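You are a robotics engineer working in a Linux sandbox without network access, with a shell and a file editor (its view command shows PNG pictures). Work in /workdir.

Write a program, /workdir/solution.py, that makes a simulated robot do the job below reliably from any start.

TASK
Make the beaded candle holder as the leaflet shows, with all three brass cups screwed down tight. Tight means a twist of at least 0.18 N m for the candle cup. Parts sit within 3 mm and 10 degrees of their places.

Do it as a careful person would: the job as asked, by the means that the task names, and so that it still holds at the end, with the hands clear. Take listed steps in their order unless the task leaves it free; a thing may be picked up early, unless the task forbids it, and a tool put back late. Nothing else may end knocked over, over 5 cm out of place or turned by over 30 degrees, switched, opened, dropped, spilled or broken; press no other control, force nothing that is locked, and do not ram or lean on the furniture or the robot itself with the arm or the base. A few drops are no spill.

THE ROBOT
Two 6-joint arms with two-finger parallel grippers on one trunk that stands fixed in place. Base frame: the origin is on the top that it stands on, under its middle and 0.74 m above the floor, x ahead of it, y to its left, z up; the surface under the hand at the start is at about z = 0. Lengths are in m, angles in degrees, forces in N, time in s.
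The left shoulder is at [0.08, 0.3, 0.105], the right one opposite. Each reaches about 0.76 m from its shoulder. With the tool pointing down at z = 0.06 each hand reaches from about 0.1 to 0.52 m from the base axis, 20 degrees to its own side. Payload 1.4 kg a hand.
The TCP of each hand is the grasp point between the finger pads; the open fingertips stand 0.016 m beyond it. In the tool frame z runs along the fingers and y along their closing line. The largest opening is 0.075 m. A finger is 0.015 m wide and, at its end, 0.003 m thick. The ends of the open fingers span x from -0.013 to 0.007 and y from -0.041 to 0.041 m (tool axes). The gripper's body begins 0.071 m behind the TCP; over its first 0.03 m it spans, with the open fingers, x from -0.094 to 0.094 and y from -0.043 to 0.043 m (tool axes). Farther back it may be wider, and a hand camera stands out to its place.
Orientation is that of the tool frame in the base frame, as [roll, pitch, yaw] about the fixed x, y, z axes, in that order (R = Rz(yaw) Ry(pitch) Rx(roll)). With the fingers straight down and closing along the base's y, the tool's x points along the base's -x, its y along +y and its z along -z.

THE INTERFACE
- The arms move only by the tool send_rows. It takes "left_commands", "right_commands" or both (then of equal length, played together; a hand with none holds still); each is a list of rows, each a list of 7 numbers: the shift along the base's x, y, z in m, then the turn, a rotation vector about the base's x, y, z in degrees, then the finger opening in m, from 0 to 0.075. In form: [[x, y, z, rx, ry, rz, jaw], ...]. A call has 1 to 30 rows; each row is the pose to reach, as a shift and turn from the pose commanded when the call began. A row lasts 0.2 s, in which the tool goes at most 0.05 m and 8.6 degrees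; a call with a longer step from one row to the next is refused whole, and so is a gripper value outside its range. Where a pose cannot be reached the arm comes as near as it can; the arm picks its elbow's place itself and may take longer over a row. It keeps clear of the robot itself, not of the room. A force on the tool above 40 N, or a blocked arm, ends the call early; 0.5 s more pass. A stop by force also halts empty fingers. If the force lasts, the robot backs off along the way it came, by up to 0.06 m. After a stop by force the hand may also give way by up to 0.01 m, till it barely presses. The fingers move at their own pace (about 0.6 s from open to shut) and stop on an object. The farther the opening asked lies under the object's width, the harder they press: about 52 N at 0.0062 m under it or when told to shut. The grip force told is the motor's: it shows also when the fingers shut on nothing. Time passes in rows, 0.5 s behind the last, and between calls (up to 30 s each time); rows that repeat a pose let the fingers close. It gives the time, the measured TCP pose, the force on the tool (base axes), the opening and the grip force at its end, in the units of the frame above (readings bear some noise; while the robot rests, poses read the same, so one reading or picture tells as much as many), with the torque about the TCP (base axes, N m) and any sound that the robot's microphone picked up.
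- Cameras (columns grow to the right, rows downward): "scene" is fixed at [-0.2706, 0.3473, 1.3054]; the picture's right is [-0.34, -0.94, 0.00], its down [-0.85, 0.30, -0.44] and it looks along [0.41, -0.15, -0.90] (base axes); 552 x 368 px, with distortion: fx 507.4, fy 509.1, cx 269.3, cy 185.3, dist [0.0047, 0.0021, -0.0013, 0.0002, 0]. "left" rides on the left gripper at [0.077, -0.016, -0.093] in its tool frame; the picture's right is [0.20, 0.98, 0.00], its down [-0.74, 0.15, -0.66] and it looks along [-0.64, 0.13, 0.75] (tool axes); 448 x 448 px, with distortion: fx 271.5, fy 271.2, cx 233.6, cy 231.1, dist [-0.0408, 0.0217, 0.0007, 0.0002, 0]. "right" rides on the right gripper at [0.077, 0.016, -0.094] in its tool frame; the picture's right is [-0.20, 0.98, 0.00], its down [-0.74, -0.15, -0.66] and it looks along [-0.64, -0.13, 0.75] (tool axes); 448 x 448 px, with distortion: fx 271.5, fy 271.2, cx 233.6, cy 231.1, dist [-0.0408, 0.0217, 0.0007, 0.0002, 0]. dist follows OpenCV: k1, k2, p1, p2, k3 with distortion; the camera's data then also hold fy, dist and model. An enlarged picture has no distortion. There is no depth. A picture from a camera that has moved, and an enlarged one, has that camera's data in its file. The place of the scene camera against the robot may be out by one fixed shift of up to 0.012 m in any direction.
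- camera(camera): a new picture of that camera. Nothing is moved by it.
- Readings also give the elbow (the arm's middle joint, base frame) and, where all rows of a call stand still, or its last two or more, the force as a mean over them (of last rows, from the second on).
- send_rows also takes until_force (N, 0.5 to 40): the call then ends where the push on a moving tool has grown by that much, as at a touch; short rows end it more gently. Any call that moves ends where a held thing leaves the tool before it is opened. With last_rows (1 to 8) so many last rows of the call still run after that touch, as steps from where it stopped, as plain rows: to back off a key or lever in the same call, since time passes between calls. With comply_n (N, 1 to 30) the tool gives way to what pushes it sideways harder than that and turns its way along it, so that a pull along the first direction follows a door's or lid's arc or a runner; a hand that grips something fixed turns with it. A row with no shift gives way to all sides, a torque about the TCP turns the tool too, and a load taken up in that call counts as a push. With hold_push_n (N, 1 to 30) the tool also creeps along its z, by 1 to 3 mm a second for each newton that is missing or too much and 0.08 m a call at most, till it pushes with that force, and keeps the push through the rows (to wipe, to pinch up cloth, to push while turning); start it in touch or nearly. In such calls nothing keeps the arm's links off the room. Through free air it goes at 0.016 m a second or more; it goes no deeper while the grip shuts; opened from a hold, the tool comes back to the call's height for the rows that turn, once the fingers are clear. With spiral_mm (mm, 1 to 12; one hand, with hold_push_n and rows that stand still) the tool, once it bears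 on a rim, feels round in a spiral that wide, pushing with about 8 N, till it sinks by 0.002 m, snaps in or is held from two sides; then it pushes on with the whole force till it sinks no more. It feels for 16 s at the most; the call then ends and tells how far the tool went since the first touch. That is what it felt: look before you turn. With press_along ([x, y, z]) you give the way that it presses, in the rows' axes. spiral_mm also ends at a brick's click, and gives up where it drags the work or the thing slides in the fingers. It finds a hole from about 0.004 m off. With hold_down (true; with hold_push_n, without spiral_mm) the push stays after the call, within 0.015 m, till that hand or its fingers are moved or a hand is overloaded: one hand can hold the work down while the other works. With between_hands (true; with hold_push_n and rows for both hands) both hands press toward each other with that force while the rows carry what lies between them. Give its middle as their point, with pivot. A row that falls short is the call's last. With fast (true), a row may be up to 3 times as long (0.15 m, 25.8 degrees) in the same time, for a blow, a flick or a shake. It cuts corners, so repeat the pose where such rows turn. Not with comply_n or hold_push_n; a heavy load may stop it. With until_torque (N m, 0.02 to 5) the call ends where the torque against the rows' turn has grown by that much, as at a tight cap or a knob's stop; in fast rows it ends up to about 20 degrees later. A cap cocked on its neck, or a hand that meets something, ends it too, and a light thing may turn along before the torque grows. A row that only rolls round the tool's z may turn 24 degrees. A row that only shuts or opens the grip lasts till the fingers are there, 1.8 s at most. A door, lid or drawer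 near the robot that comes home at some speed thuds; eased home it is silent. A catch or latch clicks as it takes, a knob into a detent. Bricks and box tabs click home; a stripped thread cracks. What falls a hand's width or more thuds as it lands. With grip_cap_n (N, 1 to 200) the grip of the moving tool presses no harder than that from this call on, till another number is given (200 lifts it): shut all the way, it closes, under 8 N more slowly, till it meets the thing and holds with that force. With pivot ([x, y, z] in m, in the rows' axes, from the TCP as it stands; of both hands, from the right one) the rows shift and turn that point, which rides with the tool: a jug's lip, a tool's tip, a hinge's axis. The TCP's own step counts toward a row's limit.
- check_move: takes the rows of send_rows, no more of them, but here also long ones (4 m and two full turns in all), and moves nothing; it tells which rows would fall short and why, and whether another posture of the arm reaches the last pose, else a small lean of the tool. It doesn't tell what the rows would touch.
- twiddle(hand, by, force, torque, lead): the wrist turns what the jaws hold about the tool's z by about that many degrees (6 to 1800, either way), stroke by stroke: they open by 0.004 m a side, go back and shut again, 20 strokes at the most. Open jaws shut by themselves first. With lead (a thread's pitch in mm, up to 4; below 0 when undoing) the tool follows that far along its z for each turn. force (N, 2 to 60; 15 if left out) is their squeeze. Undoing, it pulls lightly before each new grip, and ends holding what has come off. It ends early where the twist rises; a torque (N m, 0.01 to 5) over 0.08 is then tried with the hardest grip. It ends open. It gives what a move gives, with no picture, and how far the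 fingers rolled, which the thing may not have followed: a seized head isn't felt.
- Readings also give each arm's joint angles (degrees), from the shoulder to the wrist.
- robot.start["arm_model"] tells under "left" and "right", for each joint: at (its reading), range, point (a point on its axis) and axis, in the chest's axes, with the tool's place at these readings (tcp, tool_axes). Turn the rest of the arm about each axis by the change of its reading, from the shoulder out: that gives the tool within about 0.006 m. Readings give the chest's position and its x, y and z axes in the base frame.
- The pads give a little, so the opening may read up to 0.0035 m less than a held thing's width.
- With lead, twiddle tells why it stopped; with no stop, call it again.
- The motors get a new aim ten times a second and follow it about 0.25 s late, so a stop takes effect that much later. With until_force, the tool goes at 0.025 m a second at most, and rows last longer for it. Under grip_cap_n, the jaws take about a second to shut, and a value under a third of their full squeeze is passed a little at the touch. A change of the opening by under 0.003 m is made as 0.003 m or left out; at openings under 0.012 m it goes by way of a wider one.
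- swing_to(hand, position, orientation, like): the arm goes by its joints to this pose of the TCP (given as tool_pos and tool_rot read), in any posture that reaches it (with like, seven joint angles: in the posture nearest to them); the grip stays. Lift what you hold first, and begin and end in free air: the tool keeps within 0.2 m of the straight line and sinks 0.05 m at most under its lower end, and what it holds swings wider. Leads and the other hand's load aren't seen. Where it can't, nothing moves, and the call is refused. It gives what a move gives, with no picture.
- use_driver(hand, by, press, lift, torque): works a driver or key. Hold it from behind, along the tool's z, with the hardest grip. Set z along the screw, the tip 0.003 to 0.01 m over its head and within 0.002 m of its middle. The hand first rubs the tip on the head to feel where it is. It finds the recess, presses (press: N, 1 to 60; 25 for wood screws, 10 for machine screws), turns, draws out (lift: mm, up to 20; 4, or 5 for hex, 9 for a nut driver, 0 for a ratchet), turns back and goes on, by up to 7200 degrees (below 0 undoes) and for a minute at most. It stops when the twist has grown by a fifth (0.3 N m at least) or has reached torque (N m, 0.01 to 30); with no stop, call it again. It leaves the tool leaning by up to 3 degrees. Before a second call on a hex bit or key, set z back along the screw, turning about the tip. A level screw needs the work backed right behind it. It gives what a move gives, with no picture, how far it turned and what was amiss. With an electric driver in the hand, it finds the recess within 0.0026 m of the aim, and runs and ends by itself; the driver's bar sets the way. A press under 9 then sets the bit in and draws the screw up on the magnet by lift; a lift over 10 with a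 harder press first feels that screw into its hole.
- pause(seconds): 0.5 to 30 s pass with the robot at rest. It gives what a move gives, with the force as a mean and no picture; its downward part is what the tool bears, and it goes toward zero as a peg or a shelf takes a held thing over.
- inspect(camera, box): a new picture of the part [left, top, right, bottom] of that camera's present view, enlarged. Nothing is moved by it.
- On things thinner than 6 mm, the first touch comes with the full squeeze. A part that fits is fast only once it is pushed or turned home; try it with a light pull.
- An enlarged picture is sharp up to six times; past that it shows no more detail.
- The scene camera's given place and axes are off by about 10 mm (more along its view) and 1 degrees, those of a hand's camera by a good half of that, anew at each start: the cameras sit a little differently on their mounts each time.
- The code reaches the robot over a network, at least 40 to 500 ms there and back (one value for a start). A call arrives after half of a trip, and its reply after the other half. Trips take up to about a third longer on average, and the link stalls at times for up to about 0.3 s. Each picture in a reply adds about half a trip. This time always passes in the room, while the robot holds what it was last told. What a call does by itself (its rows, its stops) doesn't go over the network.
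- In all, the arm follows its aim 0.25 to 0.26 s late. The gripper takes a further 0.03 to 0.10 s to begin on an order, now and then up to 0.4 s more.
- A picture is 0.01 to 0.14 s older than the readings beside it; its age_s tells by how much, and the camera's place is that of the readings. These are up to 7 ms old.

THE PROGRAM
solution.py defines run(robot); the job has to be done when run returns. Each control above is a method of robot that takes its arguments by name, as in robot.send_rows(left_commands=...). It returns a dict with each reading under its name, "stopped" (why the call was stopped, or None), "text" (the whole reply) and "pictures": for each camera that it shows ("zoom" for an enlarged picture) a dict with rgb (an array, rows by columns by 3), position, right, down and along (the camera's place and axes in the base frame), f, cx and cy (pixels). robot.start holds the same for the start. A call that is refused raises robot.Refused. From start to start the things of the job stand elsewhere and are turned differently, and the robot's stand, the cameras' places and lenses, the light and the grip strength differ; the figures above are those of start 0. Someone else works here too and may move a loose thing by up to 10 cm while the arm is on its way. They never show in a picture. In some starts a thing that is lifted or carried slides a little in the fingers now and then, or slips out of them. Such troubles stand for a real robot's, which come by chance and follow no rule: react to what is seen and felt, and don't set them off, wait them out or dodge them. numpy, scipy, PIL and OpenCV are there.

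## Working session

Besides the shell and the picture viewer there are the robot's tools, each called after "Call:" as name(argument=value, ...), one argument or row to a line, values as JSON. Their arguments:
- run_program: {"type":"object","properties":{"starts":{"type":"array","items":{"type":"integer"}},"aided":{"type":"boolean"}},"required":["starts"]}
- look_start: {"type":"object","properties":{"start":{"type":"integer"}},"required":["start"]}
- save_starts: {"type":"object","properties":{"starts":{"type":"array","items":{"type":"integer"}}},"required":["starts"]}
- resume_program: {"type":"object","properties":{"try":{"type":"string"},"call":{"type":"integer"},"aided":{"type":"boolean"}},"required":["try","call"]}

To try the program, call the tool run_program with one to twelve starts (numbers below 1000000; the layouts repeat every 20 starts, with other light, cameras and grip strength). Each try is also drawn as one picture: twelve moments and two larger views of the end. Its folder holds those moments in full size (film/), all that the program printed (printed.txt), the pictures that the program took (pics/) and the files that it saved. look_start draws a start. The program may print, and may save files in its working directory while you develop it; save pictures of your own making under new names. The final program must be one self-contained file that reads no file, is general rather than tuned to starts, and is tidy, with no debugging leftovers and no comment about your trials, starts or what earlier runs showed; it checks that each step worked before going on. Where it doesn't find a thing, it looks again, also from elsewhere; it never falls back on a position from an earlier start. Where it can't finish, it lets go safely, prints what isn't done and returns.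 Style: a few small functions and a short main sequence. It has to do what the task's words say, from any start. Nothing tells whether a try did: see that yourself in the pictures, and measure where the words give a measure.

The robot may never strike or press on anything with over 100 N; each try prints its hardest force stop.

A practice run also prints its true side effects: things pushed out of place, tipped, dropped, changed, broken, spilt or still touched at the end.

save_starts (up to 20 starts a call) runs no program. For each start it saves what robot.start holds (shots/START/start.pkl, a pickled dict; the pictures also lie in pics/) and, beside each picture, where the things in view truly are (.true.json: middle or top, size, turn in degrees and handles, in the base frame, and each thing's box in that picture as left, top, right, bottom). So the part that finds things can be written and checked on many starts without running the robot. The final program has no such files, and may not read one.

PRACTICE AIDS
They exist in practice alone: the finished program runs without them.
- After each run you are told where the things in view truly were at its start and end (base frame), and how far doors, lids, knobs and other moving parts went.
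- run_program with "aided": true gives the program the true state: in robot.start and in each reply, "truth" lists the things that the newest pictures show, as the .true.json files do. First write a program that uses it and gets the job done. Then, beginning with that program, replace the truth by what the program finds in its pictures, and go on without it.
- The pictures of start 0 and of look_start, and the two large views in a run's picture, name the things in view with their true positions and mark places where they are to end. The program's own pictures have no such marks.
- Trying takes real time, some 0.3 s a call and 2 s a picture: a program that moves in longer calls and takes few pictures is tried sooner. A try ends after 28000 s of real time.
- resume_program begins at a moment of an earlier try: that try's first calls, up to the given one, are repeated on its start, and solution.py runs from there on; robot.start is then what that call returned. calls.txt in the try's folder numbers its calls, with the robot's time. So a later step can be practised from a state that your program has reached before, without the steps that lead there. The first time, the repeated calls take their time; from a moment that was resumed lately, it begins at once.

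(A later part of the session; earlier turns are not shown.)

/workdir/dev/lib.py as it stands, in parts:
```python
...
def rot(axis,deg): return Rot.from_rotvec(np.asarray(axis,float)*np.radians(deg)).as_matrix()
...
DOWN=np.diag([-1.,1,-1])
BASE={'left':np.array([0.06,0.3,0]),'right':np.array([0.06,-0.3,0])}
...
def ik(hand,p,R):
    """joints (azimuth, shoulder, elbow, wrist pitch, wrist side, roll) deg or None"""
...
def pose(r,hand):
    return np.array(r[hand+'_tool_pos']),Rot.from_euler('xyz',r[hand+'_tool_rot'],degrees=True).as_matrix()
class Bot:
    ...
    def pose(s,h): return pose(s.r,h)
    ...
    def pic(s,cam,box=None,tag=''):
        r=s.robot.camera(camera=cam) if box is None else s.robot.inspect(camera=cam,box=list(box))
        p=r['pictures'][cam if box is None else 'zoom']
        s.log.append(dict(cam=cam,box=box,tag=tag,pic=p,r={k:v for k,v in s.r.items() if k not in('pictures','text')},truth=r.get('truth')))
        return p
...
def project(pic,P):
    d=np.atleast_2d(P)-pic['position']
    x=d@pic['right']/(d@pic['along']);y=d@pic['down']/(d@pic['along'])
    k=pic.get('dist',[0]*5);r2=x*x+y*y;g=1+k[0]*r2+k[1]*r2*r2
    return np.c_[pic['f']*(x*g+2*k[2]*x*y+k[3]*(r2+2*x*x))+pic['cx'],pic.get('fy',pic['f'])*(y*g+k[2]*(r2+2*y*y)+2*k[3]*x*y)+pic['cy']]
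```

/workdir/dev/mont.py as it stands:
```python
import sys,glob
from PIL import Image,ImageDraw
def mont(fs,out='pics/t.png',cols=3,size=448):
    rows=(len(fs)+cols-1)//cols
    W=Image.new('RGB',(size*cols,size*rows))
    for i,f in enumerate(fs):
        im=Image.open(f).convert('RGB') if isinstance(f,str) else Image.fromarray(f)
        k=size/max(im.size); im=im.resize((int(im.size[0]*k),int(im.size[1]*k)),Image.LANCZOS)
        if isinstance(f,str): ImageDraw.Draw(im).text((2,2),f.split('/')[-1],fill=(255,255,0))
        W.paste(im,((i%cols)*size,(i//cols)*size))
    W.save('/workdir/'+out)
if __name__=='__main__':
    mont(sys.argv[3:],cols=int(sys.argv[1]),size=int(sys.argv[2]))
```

Call:
run_program(
  starts=[4,12],
  aided=true,
)

```text
start 4: the program ran to its end; ended at 158 s after 127 calls; force stops 0; side effects: none; picture: runs/005_start4/film.png
truly, at the start (base frame, m): large bead middle [0.194, -0.063, 0.017], turned -128.0 degrees; small bead middle [0.449, 0.27, 0.023], turned -137.0 degrees; large bead middle [0.332, 0.53, 0.018], turned 24.0 degrees; disc bead middle [0.261, 0.222, 0.02], turned 133.0 degrees; round bead middle [0.171, 0.275, 0.013], turned 72.0 degrees; large bead middle [0.357, -0.226, 0.017], turned -143.0 degrees; round bead middle [0.2, -0.196, 0.013], turned -85.0 degrees; disc bead middle [0.238, 0.476, 0.008], turned -31.0 degrees; faceted bead middle [0.341, 0.393, 0.024], turned 162.0 degrees; small bead middle [0.374, -0.025, 0.023], turned 78.0 degrees; candle cup middle [0.412, 0.414, 0.03], turned 77.0 degrees; candle cup middle [0.249, 0.307, 0.03], turned 15.0 degrees; candle cup middle [0.207, 0.051, 0.02], turned 158.0 degrees; slate foot middle [0.355, 0.135, 0.086], turned -90.0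 degrees; candle board middle [0.355, 0.135, 0.006], turned -90.0 degrees; candle holder leaflet middle [0.613, 0.093, 0.133], turned -86.0 degrees
truly, at the end (base frame, m): large bead middle [0.194, -0.063, 0.017], turned -128.0 degrees; small bead middle [0.449, 0.27, 0.023], turned -137.0 degrees; large bead middle [0.332, 0.53, 0.018], turned 24.0 degrees; disc bead middle [0.261, 0.222, 0.02], turned 133.0 degrees; round bead middle [0.171, 0.275, 0.013], turned 72.0 degrees; large bead middle [0.357, -0.226, 0.017], turned -143.0 degrees; round bead middle [0.2, -0.196, 0.013], turned -85.0 degrees; disc bead middle [0.238, 0.476, 0.008], turned -31.0 degrees; faceted bead middle [0.341, 0.393, 0.024], turned 162.0 degrees; small bead middle [0.374, -0.025, 0.023], turned 78.0 degrees; candle cup middle [0.412, 0.414, 0.03], turned 77.0 degrees; candle cup middle [0.249, 0.307, 0.03], turned 15.0 degrees; candle cup middle [0.207, 0.051, 0.02], turned 158.0 degrees; polish bottle middle [0.245, -0.51, 0.041], turned -90.0 degrees; slate foot middle [0.355, 0.135, 0.086], turned -90.0 degrees; candle board middle [0.355, 0.135, 0.006], turned -90.0 degrees

start 12: the program ran to its end; ended at 141 s after 128 calls; force stops 0; side effects: none; picture: runs/005_start12/film.png
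truly, at the start (base frame, m): large bead middle [0.392, -0.05, 0.029], turned 156.0 degrees; small bead middle [0.293, 0.285, 0.023], turned 103.0 degrees; large bead middle [0.384, 0.222, 0.029], turned 86.0 degrees; disc bead middle [0.455, -0.208, 0.008], turned -116.0 degrees; round bead middle [0.276, 0.417, 0.013], turned 51.0 degrees; large bead middle [0.271, -0.275, 0.017], turned 30.0 degrees; round bead middle [0.153, -0.037, 0.013], turned 119.0 degrees; disc bead middle [0.407, 0.32, 0.02], turned 5.0 degrees; faceted bead middle [0.156, 0.108, 0.012], turned -62.0 degrees; small bead middle [0.218, -0.145, 0.023], turned 138.0 degrees; candle cup middle [0.384, 0.381, 0.03], turned 101.0 degrees; candle cup middle [0.343, 0.284, 0.03], turned 90.0 degrees; candle cup middle [0.144, 0.231, 0.018], turned 37.0 degrees; candle holder leaflet middle [0.561, 0.149, 0.133], turned -91.0 degrees; slate foot middle [0.305, 0.085, 0.086], turned -90.0 degrees; candle board middle [0.305, 0.085, 0.006], turned -90.0 degrees
truly, at the end (base frame, m): large bead middle [0.392, -0.05, 0.029], turned 156.0 degrees; small bead middle [0.293, 0.285, 0.023], turned 103.0 degrees; large bead middle [0.384, 0.222, 0.029], turned 86.0 degrees; disc bead middle [0.455, -0.208, 0.008], turned -116.0 degrees; round bead middle [0.276, 0.417, 0.013], turned 51.0 degrees; large bead middle [0.271, -0.275, 0.017], turned 30.0 degrees; round bead middle [0.153, -0.037, 0.013], turned 119.0 degrees; disc bead middle [0.407, 0.32, 0.02], turned 5.0 degrees; faceted bead middle [0.156, 0.108, 0.012], turned -62.0 degrees; small bead middle [0.218, -0.145, 0.023], turned 138.0 degrees; candle cup middle [0.384, 0.381, 0.03], turned 101.0 degrees; candle cup middle [0.343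, 0.284, 0.03], turned 90.0 degrees; candle cup middle [0.144, 0.231, 0.018], turned 37.0 degrees; slate foot middle [0.305, 0.085, 0.086], turned -90.0 degrees; candle board middle [0.305, 0.085, 0.006], turned -90.0 degrees; care kit leaflet middle [0.414, -0.615, 0.133], turned -90.0 degrees
```

```bash
cd /workdir; cat runs/005_start4/printed.txt | cut -c1-200; cat > dev/t2.py <<'E'
from lib import *
from mont import mont
L=pickle.load(open('runs/005_start4/log.pkl','rb'))
F=np.array([.355,.135,0])
ims=[]
for e in L:
    if e['tag']!='cal': continue
    im=e['pic']['rgb'].copy()
    for (a,b,z) in((.0375,.13,.027),(.13,.31,.012)):
        c=np.array([[-a,-b,z],[a,-b,z],[a,b,z],[-a,b,z],[-a,-b,z]])+F
        for p,q in zip(c,c[1:]):
            P=np.linspace(p,q,60);P=P[(P-e['pic']['position'])@e['pic']['along']>0.1]
            for u in project(e['pic'],P).astype(int): cv2.circle(im,tuple(map(int,u)),1,(255,0,0),-1)
    ims.append(im)
mont(ims[:4]+ims[22:26]+[e['pic']['rgb'] for e in L if e['tag']=='tip'][:4],cols=4)
E
python3 dev/t2.py
```

```text
(no output)
```

View /workdir/pics/t.png

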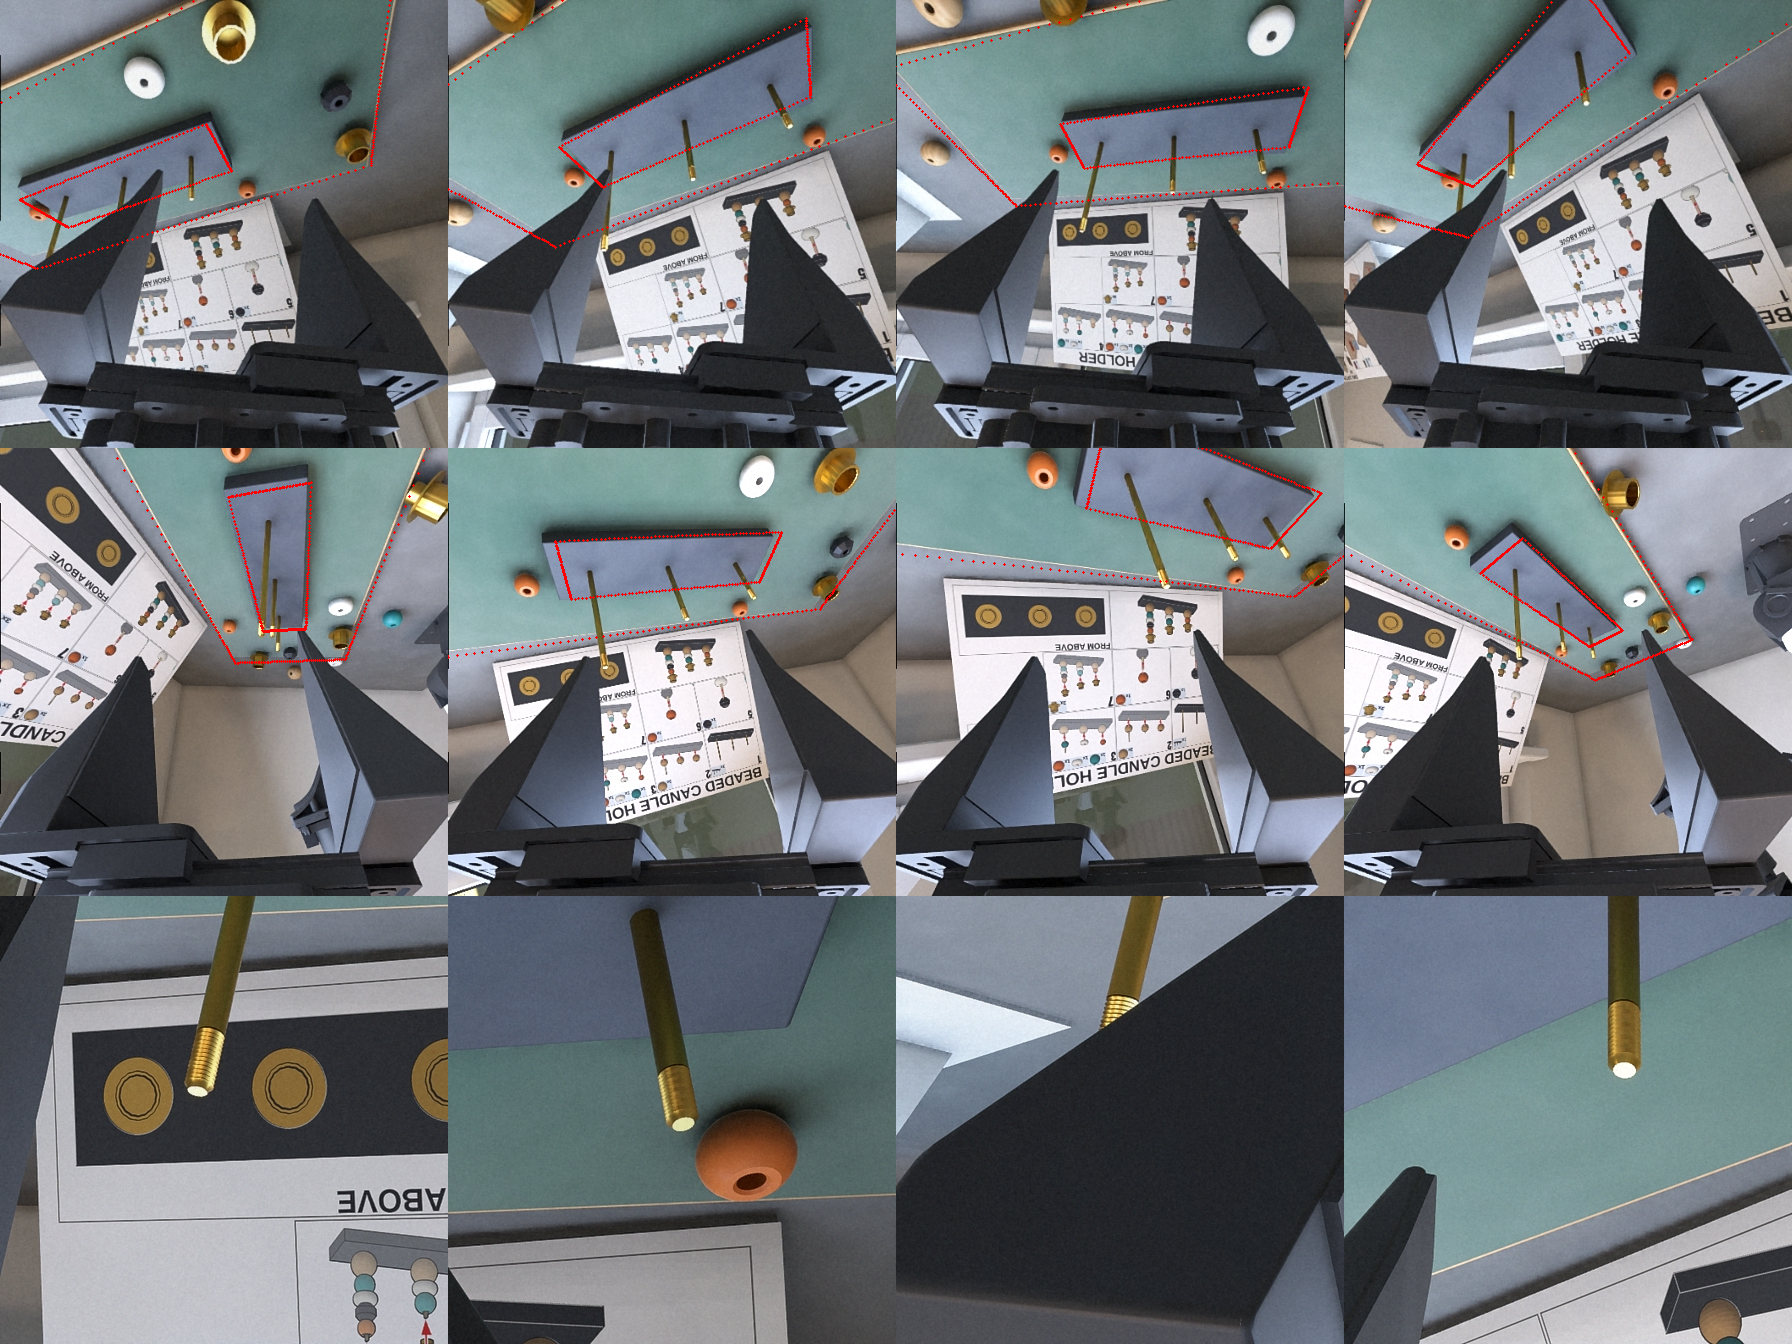

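```bash
cd /workdir; cat > dev/t3.py <<'E'
from lib import *
from mont import mont
from scipy.optimize import least_squares
from scipy.ndimage import map_coordinates,gaussian_filter
import sys
def moved(pic,x):
    R=Rot.from_rotvec(x[3:]).as_matrix();q=dict(pic)
    for k in('right','down','along'): q[k]=R@pic[k]
    q['position']=pic['position']+x[:3];return q
def samples(F,g):
    zt,fa,fb,sp,h1,h2,h3=g
    P=[];D=[];K=[]
    for (a,b,z,n,k) in((.0375,.13,zt,40,0),(fa,fb,.012,60,1)):
        c=np.array([[-a,-b,z],[a,-b,z],[a,b,z],[-a,b,z],[-a,-b,z]])+F
        for i,(p,q) in enumerate(zip(c,c[1:])):
            m=n if i%2 else n//2
            P+=list(np.linspace(p,q,m+2)[1:-1]);D+=[(q-p)/np.linalg.norm(q-p)]*m;K+=[k]*m
    for y,h in((sp,h1),(0,h2),(-sp,h3)):
        for t in np.linspace(.1,.95,20): P.append(F+[0,y,zt+t*(h-zt)]);D.append(Z);K.append(2)
    return np.array(P),np.array(D),np.array(K)
def normals(pic,P,D):
    u=project(pic,P);t=project(pic,P+D*1e-3)-u;t/=np.linalg.norm(t,axis=1)[:,None]
    return u,np.c_[-t[:,1],t[:,0]]
def prof(im,u,n,s):
    c=u[:,None]+n[:,None]*s[None,:,None]
    return cv2.remap(im,c[...,0].astype('f4'),c[...,1].astype('f4'),cv2.INTER_LINEAR,borderMode=cv2.BORDER_REPLICATE)
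def fit(pic,F,g,x0=None):
    P,D,K=samples(F,g)
    im=pic['rgb'].astype('f4');sm=cv2.GaussianBlur(im,(0,0),1.0)+10
    green=(sm[...,1]-.6*sm[...,0]-.4*sm[...,2])/sm.mean(2)
    yel=(sm[...,0]-sm[...,2])/sm.mean(2)
    def vis(q):
        d=P-q['position'];z=d@q['along'];u=project(q,P)
        return (z>0.55*np.linalg.norm(d,axis=1))&(u>4).all(1)&(u<443).all(1)
    x=np.zeros(6) if x0 is None else x0.copy()
    if x0 is None:
        q=pic;v=vis(q)&(K<2);u,n=normals(q,P[v],D[v])
        ins=project(q,P[v]+np.cross(Z,D[v])*.002)-u;n*=np.sign((ins*n).sum(1))[:,None];n[K[v]==0]*=-1
        gb=np.clip(green,0,.15);gb=cv2.GaussianBlur(gb,(0,0),2)
        best=(-9,)
        for a in np.arange(-6,6.1,1.5):
            Rm=rot(Z,a)[:2,:2];uu=(u-224)@Rm.T+224
            for dx in range(-36,37,3):
                for dy in range(-36,37,3):
                    pr=prof(gb,uu+[dx,dy],n,np.array([-5.,5]));sc=((pr[:,1]-pr[:,0])*(1+2*(K[v]==0))).sum()
                    if sc>best[0]: best=(sc,uu+[dx,dy])
        x[3:]=least_squares(lambda w:(project(moved(pic,np.r_[0,0,0,w]),P[v])-best[1]).ravel(),np.zeros(3)).x
    for w in ((10,8,6,4,3,2,2) if x0 is None else (2,2)):
        q=moved(pic,x);v=vis(q);u,n=normals(q,P,D)
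        ins=project(q,P+np.cross(Z,D)*.002)-u;sg=np.sign((ins*n).sum(1));sg[K==0]*=-1;sg[K==2]=1;n*=sg[:,None]
        s=np.arange(-w,w+.01,.25)
        gr=prof(green,u,n,s+1.5)-prof(green,u,n,s-1.5)
        gr=np.where(prof(green,u,n,s+3)>.06,gr,0)
        # near top edges: dark side face outside
        outward=-np.cross(Z,D);near=(K==0)&(((q['position']-P)*outward).sum(1)>0.02)
        lum=np.log(sm.mean(2))
        gr[near]=(prof(lum,u,n,s-1)-prof(lum,u,n,s+1))[near]*.3
        r=pic['f']*.003/np.linalg.norm(P-q['position'],axis=1)
        for i in np.where(K==2)[0]:
            pr=lambda o:prof(yel,u[i:i+1],n[i:i+1],s+o)[0]
            gr[i]=np.minimum(pr(-r[i]+1)-pr(-r[i]-1),9)+pr(r[i]-1)-pr(r[i]+1)
        k=gr.argmax(1);ok=v&(gr.max(1)>np.where(K==2,.2,.05))&(k>0)&(k<len(s)-1)
        off=s[k]
        # refine on the raw colour step
        s2=np.arange(-2,2.01,.25)
        def step(o):
            pr=prof(im,u+n*o[:,None],n,s2);d=pr[:,-3:].mean(1)-pr[:,:3].mean(1)
            t=((pr-pr[:,:3].mean(1)[:,None])*d[:,None]).sum(2)/((d*d).sum(1)[:,None]+1e-6)
            return o+(0.5-np.clip(t,-.2,1.2).mean(1))*4.25
        off=np.where(K==2,(step(off-r)+step(off+r))/2,np.where(K==0,step(off),off))
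        tgt=u+n*off[:,None]
        W=np.where(K==1,.4,1)[ok]
        f=lambda x:np.r_[((project(moved(pic,x),P[ok])-tgt[ok])*n[ok]).sum(1)*W,x[:3]*10]
        x=least_squares(f,x,loss='cauchy',f_scale=w/6,x_scale=[.01]*3+[.03]*3).x
    return x,ok,tgt,n,f(x)[:-3]/W,K[ok]
if __name__=='__main__':
    g=np.array([.027,.128,.308,.085,.095,.116,.161]);out={}
    for run,F in((sys.argv[i],eval(sys.argv[i+1])) for i in range(1,len(sys.argv),2)):
        F=np.array([*F,0.])
        L=[e for e in pickle.load(open(f'runs/{run}/log.pkl','rb')) if e['tag']=='cal']
        R=[fit(e['pic'],F,g) for e in L]
        for it in range(3):
            def res(p):
                gg=g.copy();gg[:4]=p[:4];P,D,K=samples(F,gg)
                return np.concatenate([((project(moved(e['pic'],p[4+6*i:10+6*i]),P[r[1]])-r[2][r[1]])*r[3][r[1]]).sum(1)*np.where(K[r[1]]==1,.4,1) for i,(e,r) in enumerate(zip(L,R))])
            import scipy.sparse as sp
            S=sp.hstack([np.ones((sum(r[1].sum() for r in R),4)),sp.block_diag([np.ones((r[1].sum(),6)) for r in R])])
            p=least_squares(res,np.r_[g[:4],np.concatenate([r[0] for r in R])],jac_sparsity=S,loss='cauchy',f_scale=.4,x_scale='jac',max_nfev=30).x
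            g[:4]=p[:4];print(g)
            R=[fit(e['pic'],F,g,p[4+6*i:10+6*i]) for i,e in enumerate(L)]
        for e,r in zip(L,R):
            print(e['cam'],(r[0][:3]*1e3).round(1),np.degrees(r[0][3:]).round(2),[int((r[5]==k).sum()) for k in range(3)],[np.median(abs(r[4][r[5]==k])).round(2) for k in range(3)][0:3:2])
            e['x']=r[0];e['true']=moved(e['pic'],r[0]);e['q']=np.median(abs(r[4]))
        pickle.dump(L,open(f'runs/{run}/fit.pkl','wb'))
E
time python3 dev/t3.py 005_start4 "(.355,.135)" 005_start12 "(.305,.085)" 2>&1 | sed 's/np.float64//g'
```

```text
[0.0277 0.1276 0.3068 0.0865 0.095  0.116  0.161 ]
[0.0282 0.1272 0.3059 0.0885 0.095  0.116  0.161 ]
[0.0288 0.1269 0.3053 0.0898 0.095  0.116  0.161 ]
left [-8.1 -7.4 -1.7] [-1.27 -1.46  2.66] [96, 69, 42] [(0.1), (0.28)]
left [-9.1 -7.   1.2] [-0.73 -1.06  2.65] [115, 66, 51] [(0.17), (0.7)]
left [-6.9 -4.5 -2.8] [-0.84 -1.01  2.46] [119, 92, 58] [(0.29), (0.12)]
left [-13.1  -5.9   2.3] [-1.07 -0.9   2.32] [101, 57, 52] [(0.13), (0.53)]
left [-9.3 -3.3 -2.8] [-1.57 -1.07  2.12] [99, 72, 48] [(0.15), (0.24)]
left [-8.7 -3.   1. ] [-1.67 -1.17  2.28] [110, 68, 54] [(0.15), (0.46)]
left [-11.1  -7.5   1.8] [-1.14 -1.34  2.53] [95, 61, 45] [(0.18), (0.56)]
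left [-9.2 -6.8  1.6] [-0.64 -0.45  2.51] [106, 66, 58] [(0.18), (0.26)]
left [-10.6  -6.3  -1.4] [-1.47 -1.33  2.22] [102, 48, 55] [(0.11), (0.42)]
left [-13.3  -4.   -1.4] [-0.87 -0.7   2.51] [108, 71, 59] [(0.12), (0.44)]
left [-8.7 -5.9  1.9] [-1.36 -0.97  2.17] [119, 60, 57] [(0.17), (0.78)]
left [-8.5 -4.8 -2.9] [-1.33 -1.16  2.04] [119, 71, 57] [(0.2), (0.1)]
left [-5.8 -5.6  2.4] [-1.06 -1.2   2.33] [117, 66, 54] [(0.16), (0.87)]
left [-10.5  -7.4   1.1] [-1.09 -1.85  2.35] [74, 58, 37] [(0.23), (0.42)]
left [-9.2 -3.3 12.2] [0.1  1.06 2.58] [89, 76, 57] [(0.22), (0.15)]
left [-7.1 -3.5  3.6] [-0.83 -0.65  2.52] [117, 70, 55] [(0.13), (1.04)]
left [-7.9 -5.6  3.3] [-0.95 -1.02  2.34] [117, 63, 50] [(0.15), (0.87)]
left [-11.9  -6.8  -2.4] [-1.51 -1.88  2.16] [86, 64, 51] [(0.14), (0.53)]
left [-6.5 -5.9 -2.4] [-1.05 -1.57  2.21] [116, 59, 55] [(0.18), (0.16)]
left [-8.6 -2.8  2.7] [-1.3  -0.59  2.25] [110, 68, 56] [(0.13), (0.42)]
left [-10.3  -4.5   8.7] [-0.4   0.3   3.01] [92, 94, 58] [(0.23), (0.17)]
left [-6.9 -3.2  2.9] [-1.08 -0.71  2.35] [119, 78, 59] [(0.19), (0.66)]
right [-9.5  4.6  0.9] [ 0.34 -1.88  0.75] [107, 74, 60] [(0.26), (0.21)]
right [-9.4 10.3 -8.6] [-0.08 -2.29  0.73] [119, 67, 59] [(0.13), (0.25)]
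right [-8.4  7.9 -5.8] [ 0.21 -2.63  1.18] [91, 62, 54] [(0.22), (0.57)]
right [-11.8   7.6 -10.6] [ 1.04 -2.68  0.89] [114, 97, 59] [(0.12), (0.11)]
right [ -6.    9.  -10.8] [-0.31 -2.27  0.79] [112, 63, 54] [(0.2), (0.25)]
right [-12.6   7.7 -13.1] [ 0.8  -2.39  1.11] [116, 95, 58] [(0.14), (0.13)]
right [-11.    9.7  -9.5] [ 0.18 -2.53  1.1 ] [109, 59, 60] [(0.16), (0.38)]
right [-6.  10.5  2.4] [-0.54 -1.16  0.84] [112, 50, 60] [(0.15), (0.2)]
right [-9.6  5.8 -3.2] [ 0.51 -1.48  1.01] [97, 90, 57] [(0.25), (0.11)]
right [-7.9 10.1  0.2] [-0.19 -1.58  0.87] [113, 73, 60] [(0.21), (0.18)]
right [-8.8  8.9 -0.7] [-0.16 -1.94  1.  ] [95, 57, 56] [(0.18), (0.37)]
right [-12.9   7.6 -16.9] [ 1.   -2.38  1.28] [114, 84, 55] [(0.13), (0.1)]
right [-11.1   8.3  -5.8] [ 0.45 -1.99  1.13] [107, 92, 45] [(0.19), (0.23)]
right [-11.3   9.5  -9.7] [ 0.08 -2.54  0.81] [77, 59, 42] [(0.25), (0.53)]
right [ -9.    9.  -12.2] [ 0.41 -2.35  1.  ] [116, 85, 59] [(0.17), (0.1)]
right [-8.7  8.4 -8. ] [ 0.25 -2.63  1.12] [115, 78, 59] [(0.11), (0.16)]
right [-12.2   6.5 -10.3] [ 0.8  -1.51  0.93] [112, 68, 58] [(0.14), (0.12)]
right [-13.8   8.4 -13.3] [ 0.93 -2.66  1.23] [113, 95, 59] [(0.13), (0.11)]
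right [-11.1   8.3 -11.5] [ 0.94 -2.46  1.28] [105, 101, 38] [(0.13), (0.12)]
right [-11.1   8.8 -11.3] [ 0.52 -2.57  0.85] [111, 90, 56] [(0.14), (0.24)]
right [-9.1  8.4 -7.8] [ 0.38 -2.59  1.08] [115, 64, 57] [(0.14), (0.25)]
right [-12.    7.7  -7.7] [ 0.77 -2.24  0.77] [114, 78, 58] [(0.18), (0.1)]
[0.0295 0.1266 0.3054 0.0901 0.095  0.116  0.161 ]
[0.0301 0.1266 0.3056 0.0903 0.095  0.116  0.161 ]
[0.0306 0.1267 0.3059 0.0903 0.095  0.116  0.161 ]
left [ 3.  14.3  3.3] [ 3.04  4.39 -0.5 ] [105, 71, 60] [(0.15), (0.14)]
left [-0.5  9.6  0.7] [ 1.02  4.49 -0.88] [115, 58, 60] [(0.17), (0.11)]
left [ 1.2 15.1  2.1] [ 3.48  3.68 -0.61] [115, 42, 45] [(0.14), (0.2)]
left [ 0.8 12.   1.1] [ 2.15  4.23 -0.88] [99, 67, 38] [(0.09), (0.21)]
left [ 2.5 15.1  1.8] [ 3.94  3.42 -0.62] [114, 55, 60] [(0.11), (0.12)]
left [ 3.6  7.7 10.4] [ 2.75  5.08 -0.68] [117, 42, 60] [(0.21), (0.13)]
left [ 3.8 11.2  2.8] [ 1.62  4.75 -0.64] [113, 55, 60] [(0.11), (0.08)]
left [ 1.5 10.1  5.4] [ 2.31  4.55 -0.52] [116, 56, 58] [(0.27), (0.15)]
left [ 1.9 12.7  4.1] [ 3.06  4.07 -0.5 ] [116, 71, 60] [(0.19), (0.17)]
left [ 1.4 15.  -1.7] [ 4.12  3.47 -0.7 ] [116, 49, 58] [(0.2), (0.27)]
left [ 0.8 10.   4.6] [ 2.37  5.07 -0.81] [114, 41, 59] [(0.22), (0.14)]
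left [ 0.4 10.4  1.6] [ 1.78  4.61 -0.94] [114, 58, 60] [(0.17), (0.14)]
left [ 6.  12.2  5.1] [ 2.9   4.58 -0.36] [120, 68, 60] [(0.12), (0.08)]
left [ 2.6 15.5 -2.2] [ 4.65  2.91 -0.62] [118, 105, 52] [(0.12), (0.12)]
left [ 1.2 14.3  0.4] [ 2.69  3.76 -1.04] [102, 71, 49] [(0.09), (0.12)]
left [ 3.9  7.2 10.8] [ 2.11  5.44 -0.74] [114, 31, 60] [(0.12), (0.13)]
left [1.8 6.3 8.7] [ 0.77  5.38 -0.64] [112, 40, 60] [(0.13), (0.11)]
left [0.8 9.4 3. ] [ 0.81  4.58 -0.61] [116, 58, 60] [(0.16), (0.1)]
left [ 0.7 11.9  3.6] [ 3.02  3.69 -0.56] [90, 50, 44] [(0.2), (0.28)]
left [ 5.6 13.9 -2.8] [ 5.2   2.7  -0.48] [114, 97, 48] [(0.17), (0.11)]
left [ 0.9 15.  -3.3] [ 4.75  3.07 -0.98] [120, 55, 60] [(0.2), (0.14)]
left [ 5.1 19.1 -5.8] [ 5.41  2.56 -0.84] [118, 55, 60] [(0.15), (0.12)]
right [-19.1  11.   -0.3] [ 1.78 -1.4  -0.52] [118, 51, 56] [(0.18), (0.14)]
right [-17.4   0.8  -4.9] [ 2.26 -1.44 -0.35] [104, 69, 56] [(0.12), (0.09)]
right [-19.8   4.3  -2.9] [ 1.94 -1.83 -0.37] [116, 56, 60] [(0.13), (0.09)]
right [-12.4  -1.5   2.2] [ 1.72 -1.58 -0.28] [105, 69, 56] [(0.19), (0.1)]
right [-14.6   2.4   3.9] [ 1.03 -1.53 -0.38] [110, 42, 54] [(0.17), (0.16)]
right [-14.3  -3.3   0. ] [ 1.81 -1.81 -0.51] [90, 83, 60] [(0.15), (0.13)]
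right [-12.2  -1.4   0.7] [ 1.72 -1.68 -0.19] [96, 68, 58] [(0.2), (0.12)]
right [-18.8   2.4  -3.9] [ 1.97 -2.07 -0.47] [113, 93, 58] [(0.12), (0.07)]
right [-15.4   1.8   0.7] [ 1.37 -1.83 -0.34] [110, 55, 54] [(0.18), (0.1)]
right [-12.3  -1.8   0.6] [ 1.71 -1.68 -0.45] [92, 73, 53] [(0.23), (0.22)]
right [-19.3   8.1  -1.2] [ 1.93 -2.13 -0.43] [115, 65, 60] [(0.12), (0.13)]
right [-15.5   1.8  -2.1] [ 1.64 -2.21 -0.29] [112, 72, 52] [(0.18), (0.13)]
right [-14.7   2.9   1.9] [ 1.29 -1.66 -0.48] [99, 45, 53] [(0.24), (0.13)]
right [-18.    0.2  -6.9] [ 2.4  -1.45 -0.31] [94, 59, 54] [(0.1), (0.09)]
right [-14.6   0.4  -0.5] [ 1.68 -1.65 -0.22] [103, 57, 53] [(0.13), (0.08)]
right [-16.9   3.6   0.3] [ 1.74 -1.41 -0.62] [78, 45, 54] [(0.25), (0.14)]
right [-19.1   4.4  -2.5] [ 1.98 -2.19 -0.04] [111, 62, 59] [(0.11), (0.08)]
right [-14.9   0.3  -0.1] [ 1.7  -1.63 -0.56] [112, 74, 55] [(0.19), (0.12)]
right [-19.5   8.5  -1. ] [ 1.59 -1.17 -0.76] [118, 89, 57] [(0.18), (0.16)]
right [-21.8  11.8  -0.7] [ 1.68 -0.66 -0.63] [117, 61, 60] [(0.16), (0.15)]
right [-14.5  -0.6  -2.9] [ 2.1  -1.19 -0.18] [111, 53, 53] [(0.2), (0.08)]
right [-18.    0.1  -5.6] [ 2.26 -1.73 -0.07] [112, 75, 56] [(0.08), (0.07)]
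real	0m48.920s
user	0m47.785s
sys	0m0.508s
```

```bash
cd /workdir; sed -i 's/g=np.array(\[.027,.128,.308,.085,.095,.116,.161\])/g=np.array([.031,.1265,.3065,.09,.095,.116,.161])/; s/for it in range(3):/for it in range(5):/; s/max_nfev=30/max_nfev=60,tr_options=dict(atol=1e-12,btol=1e-12)/' dev/t3.py; time python3 dev/t3.py 005_start4 "(.355,.135)" 005_start12 "(.305,.085)" 2>&1 | grep -v -e left -e right
cat > dev/t4.py <<'E'
from t3 import *
ims=[]
for run,F in (('005_start4',(.355,.135)),('005_start12',(.305,.085))):
    F=np.array([*F,0.])
    A=pickle.load(open(f'runs/{run}/log.pkl','rb'));L=iter(pickle.load(open(f'runs/{run}/fit.pkl','rb')))
    for e in A:
        if e['tag']=='cal': c=next(L)
        if e['tag']=='tip':
            q=moved(e['pic'],c['x']);im=e['pic']['rgb'].copy()
            for y,h in((.09,.095),(0,.116),(-.09,.161)):
                for z in (h,h-.005,h-.01,h-.015,.03):
                    for a in np.linspace(0,6.28,16):
                        u=project(q,F+[.003*np.cos(a),y+.003*np.sin(a),z])[0]
                        if abs(u).max()<1e4: cv2.circle(im,tuple(map(int,u.round())),0,(255,0,0),-1)
            ims.append(im)
print(len(ims))
mont(ims[:12],cols=4)
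E
python3 dev/t4.py
```

```text
[0.0322 0.1274 0.3083 0.0906 0.095  0.116  0.161 ]
[0.0322 0.1274 0.3083 0.0906 0.095  0.116  0.161 ]
[0.0322 0.1274 0.3082 0.0906 0.095  0.116  0.161 ]
[0.0322 0.1274 0.3083 0.0906 0.095  0.116  0.161 ]
[0.0322 0.1274 0.3083 0.0906 0.095  0.116  0.161 ]
[0.0321 0.1272 0.3081 0.0904 0.095  0.116  0.161 ]
[0.0321 0.1272 0.3081 0.0904 0.095  0.116  0.161 ]
[0.032  0.1272 0.3081 0.0904 0.095  0.116  0.161 ]
[0.032  0.1271 0.3081 0.0904 0.095  0.116  0.161 ]
[0.032  0.1271 0.3081 0.0904 0.095  0.116  0.161 ]
15
real	0m56.798s
user	1m3.126s
sys	0m0.526s
```

View /workdir/pics/t.png

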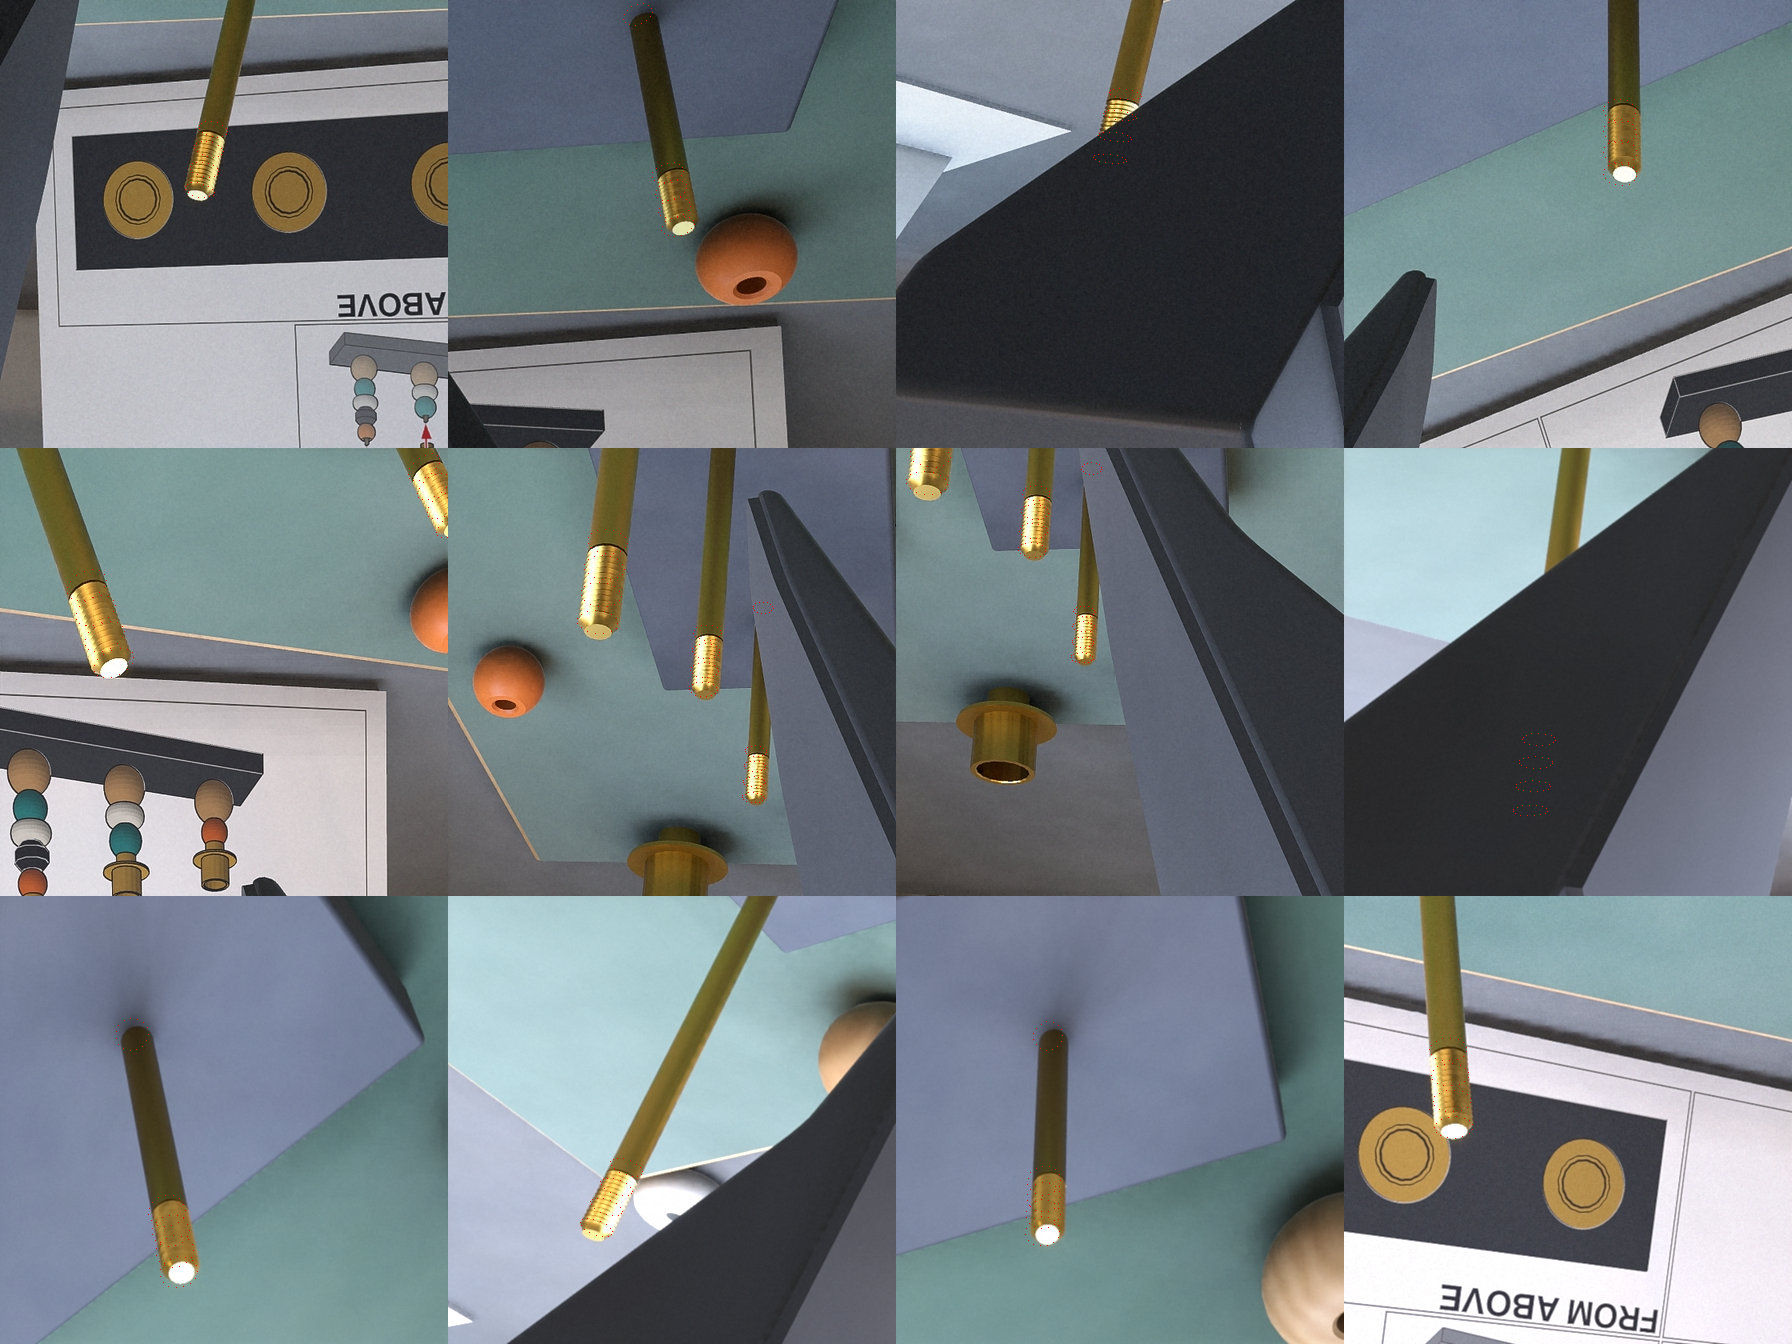

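```bash
cd /workdir
cat > dev/t5.py <<'E'
from lib import *
from scipy.optimize import least_squares
def chain(hand,q):
    """joint origins, axes, tool pose"""
    az,sh,el,wp,sd,rl=q
    R=rot(Z,az);o=[BASE[hand]];ax=[Z]
    o.append(o[-1]+R@[.02,0,.105]);ax.append(R@Y);R=R@rot(Y,sh)
    o.append(o[-1]+R@[0,0,.264]);ax.append(R@Y);R=R@rot(Y,el-90)
    o.append(o[-1]+R@[.245,0,.06]);ax.append(R@Y);R=R@rot(Y,wp-90)
    o.append(o[-1]+R@[0,0,-.074]);ax.append(R@X);R=R@rot(X,sd)
    o.append(o[-1]);R=R@DOWN;ax.append(R@Z);R=R@rot(Z,rl)
    return np.array(o),np.array(ax),o[-1]+R@[.044,0,.1662],R
def torques(o,ax,p,R):
    ms=[(1.3,(o[1]+o[2])/2,1),(1.0,(o[2]+o[3])/2,2),(.45,(o[3]+o[4])/2,3),(.4,o[4],4),(.75,o[5]+R@[.01,0,.07],5)]
    return np.array([sum(np.cross(c-o[j],[0,0,-9.81*m])@ax[j] for m,c,k in ms if k>=j) for j in range(6)])
def camR(p): return np.c_[p['right'],p['down'],p['along']]
def load(run,h):
    L=[e for e in pickle.load(open(f'runs/{run}/fit.pkl','rb')) if e['cam']==h]
    for e in L:
        p,R=pose(e['r'],h);e['q']=ik(h,p,R);o,ax,p2,R2=chain(h,e['q']);assert abs(p2-p).max()<1e-6 and abs(R-R2).max()<1e-6
        e['tau']=torques(o,ax,p,R)
        e['mp']=R.T@(e['pic']['position']-p);e['mR']=R.T@camR(e['pic'])
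    for a,b in zip(L,L[1:]): b['dq']=np.sign(b['q']-a['q'])
    L[0]['dq']=np.zeros(6)
    return L
if __name__=='__main__':
 for mode in ('off','off+tau','off+tau+dir','off+base','off+gain'):
  print(mode)
  for run in ('005_start4','005_start12'):
    for h in BASE:
        L=load(run,h)
        def res(x,raw=False):
            out=[]
            for e in L:
                dq=x[:6].copy()
                if 'tau' in mode: dq+=x[12:18]*e['tau']
                if 'gain' in mode: dq+=x[12:18]*e['q']/57
                if 'dir' in mode: dq+=x[18:24]*e['dq']
                _,_,p,R=chain(h,e['q']+dq)
                if 'base' in mode: p=p+x[12:15]*1e-3
                c=p+R@(e['mp']+x[6:9]*1e-3);Rc=R@Rot.from_rotvec(x[9:12],degrees=True).as_matrix()@e['mR']
                w=Rot.from_matrix(Rc@camR(e['true']).T).as_rotvec(degrees=True)
                F=np.array([.355,.135,.05]) if '4' in run else np.array([.305,.085,.05])
                d=c+Rc@camR(e['true']).T@(F-e['true']['position'])-F
                out.append(np.r_[d*1e3,w*(1 if raw else 3)])
            return np.array(out) if raw else np.r_[np.ravel(out),x*.1]
        x=least_squares(res,np.zeros(24),loss='soft_l1').x
        r=res(x,True)
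        print(run,h,'rms',r.std(0).round(2),'off',x[:6].round(1),'mount',x[6:12].round(1),'ext',x[12:18].round(2),x[18:].round(2) if 'dir' in mode else '')
 print(L[0]['mp'],L[0]['mR'])
E
python3 dev/t5.py
```

```text
off
005_start4 left rms [0.43 0.48 1.   0.28 0.16 0.15] off [ 0.3 -0.2  0.3 -0.  -0.3 -2.6] mount [-1.9 -1.1 -9.7 -0.2 -0.4  0.2] ext [0. 0. 0. 0. 0. 0.] 
005_start4 right rms [0.81 0.96 1.48 0.23 0.25 0.16] off [ 0.1 -0.1  0.4 -0.9  0.6  2.8] mount [ 0.6  3.3 -0.6  1.  -0.5 -4. ] ext [0. 0. 0. 0. 0. 0.] 
005_start12 left rms [1.2  3.33 2.13 0.24 0.21 0.16] off [ 1.5  1.8 -0.2  3.9 -0.3  2.7] mount [-3.5  3.8 -3.7  0.2 -0.1 -0.7] ext [0. 0. 0. 0. 0. 0.] 
005_start12 right rms [1.07 1.75 1.52 0.26 0.23 0.14] off [ 0.9 -0.6  1.2 -2.6  0.3  3.5] mount [ 10.    1.3 -10.4   0.7  -0.3  -2.3] ext [0. 0. 0. 0. 0. 0.] 
off+tau
005_start4 left rms [0.43 0.48 1.02 0.28 0.14 0.13] off [ 0.2 -0.5  0.8 -0.4 -0.3 -2.6] mount [ -2.4  -1.1 -11.   -0.2  -0.4   0.2] ext [ 0.    0.04 -0.01  0.01 -0.42  4.95] 
005_start4 right rms [0.86 1.   1.36 0.18 0.25 0.14] off [ 0.2 -1.1  1.1 -1.2  0.5  2.8] mount [-1.   2.9 -0.8  0.9 -0.3 -3.9] ext [-0.    0.06  0.04 -0.41  0.51  4.75] 
005_start12 left rms [0.95 3.41 1.63 0.32 0.25 0.16] off [ 1.4  2.6 -2.4  4.3 -0.3  2.7] mount [-2.6  3.8 -1.   0.2 -0.2 -0.7] ext [-0.   -0.15  0.25  0.61 -0.47  0.51] 
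005_start12 right rms [1.15 1.7  0.95 0.26 0.25 0.14] off [ 0.9 -1.6  2.4 -3.1  0.3  3.3] mount [  8.6   1.5 -11.9   0.7  -0.1  -2.1] ext [-0.    0.12 -0.05 -0.21 -0.13  0.4 ] 
off+tau+dir
005_start4 left rms [0.46 0.32 1.   0.27 0.15 0.11] off [ 0.3 -0.5  0.9 -0.5 -0.4 -2.5] mount [ -2.3  -1.3 -11.5  -0.2  -0.4   0.2] ext [-0.    0.04 -0.01 -0.04 -0.39  3.78] [-0.08 -0.02 -0.    0.   -0.02 -0.03]
005_start4 right rms [0.72 0.99 1.3  0.18 0.26 0.09] off [ 0.3 -1.2  1.3 -1.5  0.5  2.9] mount [-1.1  2.7 -1.4  0.9 -0.3 -4. ] ext [ 0.    0.07  0.02 -0.25  0.55  3.59] [-0.07 -0.05 -0.06 -0.   -0.01  0.  ]
005_start12 left rms [0.84 3.16 1.58 0.32 0.24 0.12] off [ 1.4  2.8 -3.5  4.7 -0.3  2.7] mount [-1.7  3.8 -0.4  0.1 -0.3 -0.8] ext [-0.   -0.16  0.38  0.21 -1.07  2.83] [-0.32 -0.04 -0.01 -0.03 -0.13 -0.18]
005_start12 right rms [1.01 1.51 0.98 0.25 0.24 0.08] off [ 1.1 -1.8  0.8 -3.2  0.1  3.1] mount [  8.8   1.6 -11.7   0.5  -0.1  -1.8] ext [ 0.    0.15  0.21  0.08  0.36 -0.97] [-0.08 -0.08 -0.02  0.04  0.09 -0.01]
off+base
005_start4 left rms [0.37 0.47 1.   0.28 0.17 0.15] off [ 0.1 -0.1  0.   0.1 -0.4 -2.8] mount [-2.2 -1.4 -9.4 -0.2 -0.4  0.3] ext [-0.18  1.12 -0.75  0.    0.    0.  ] 
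005_start4 right rms [0.73 0.7  1.43 0.14 0.21 0.15] off [-0.5  0.2  0.  -1.1  0.4  1.6] mount [-0.7  2.1  0.8  0.6 -0.3 -3.4] ext [-8.34  1.79  1.21  0.    0.    0.  ] 
005_start12 left rms [0.76 0.85 1.4  0.24 0.21 0.17] off [-0.1  0.1  1.2  4.4 -0.4  0.4] mount [ 3.1 -1.  -9.3 -0.4 -0.3  0.2] ext [20.62  2.62 -2.83  0.    0.    0.  ] 
005_start12 right rms [0.7  0.66 0.9  0.13 0.15 0.13] off [-0.4  0.9 -1.4 -1.6  0.3  1.1] mount [ 8.1  1.1 -4.9  0.3 -0.1 -1. ] ext [-14.44  -0.24  -0.05   0.     0.     0.  ] 
off+gain
005_start4 left rms [0.43 0.49 0.99 0.28 0.14 0.13] off [ 0.2 -0.3  0.7 -1.2 -0.4 -2.6] mount [ -2.6  -1.  -11.9  -0.2  -0.3   0.2] ext [-0.02  0.57  0.23  0.38  0.28 -0.11] 
005_start4 right rms [0.89 0.8  1.42 0.17 0.26 0.17] off [ 0.  -0.9  1.6 -1.2  0.5  2.8] mount [-1.4  2.9  0.1  0.9 -0.3 -4. ] ext [ 0.27  0.38 -0.28 -0.1  -0.12 -0.12] 
005_start12 left rms [1.23 2.72 1.48 0.31 0.26 0.25] off [ 0.7  2.  -1.4  3.6 -0.4  3.2] mount [-1.1  2.6 -4.7  0.1 -0.1 -1.2] ext [-1.42 -1.18  0.49  0.08 -0.21 -0.49] 
005_start12 right rms [1.02 1.23 0.93 0.24 0.28 0.2 ] off [ 0.1 -1.2  1.4 -1.8  0.3  3.2] mount [ 8.   1.7 -8.2  0.7 -0.  -2.1] ext [ 0.82  1.22  0.08 -0.46  0.38  0.17] 
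[ 0.0773  0.0157 -0.093 ] [[-0.2024 -0.7377 -0.6441]
 [ 0.9793 -0.1537 -0.1316]
 [-0.0018 -0.6574  0.7536]]
```

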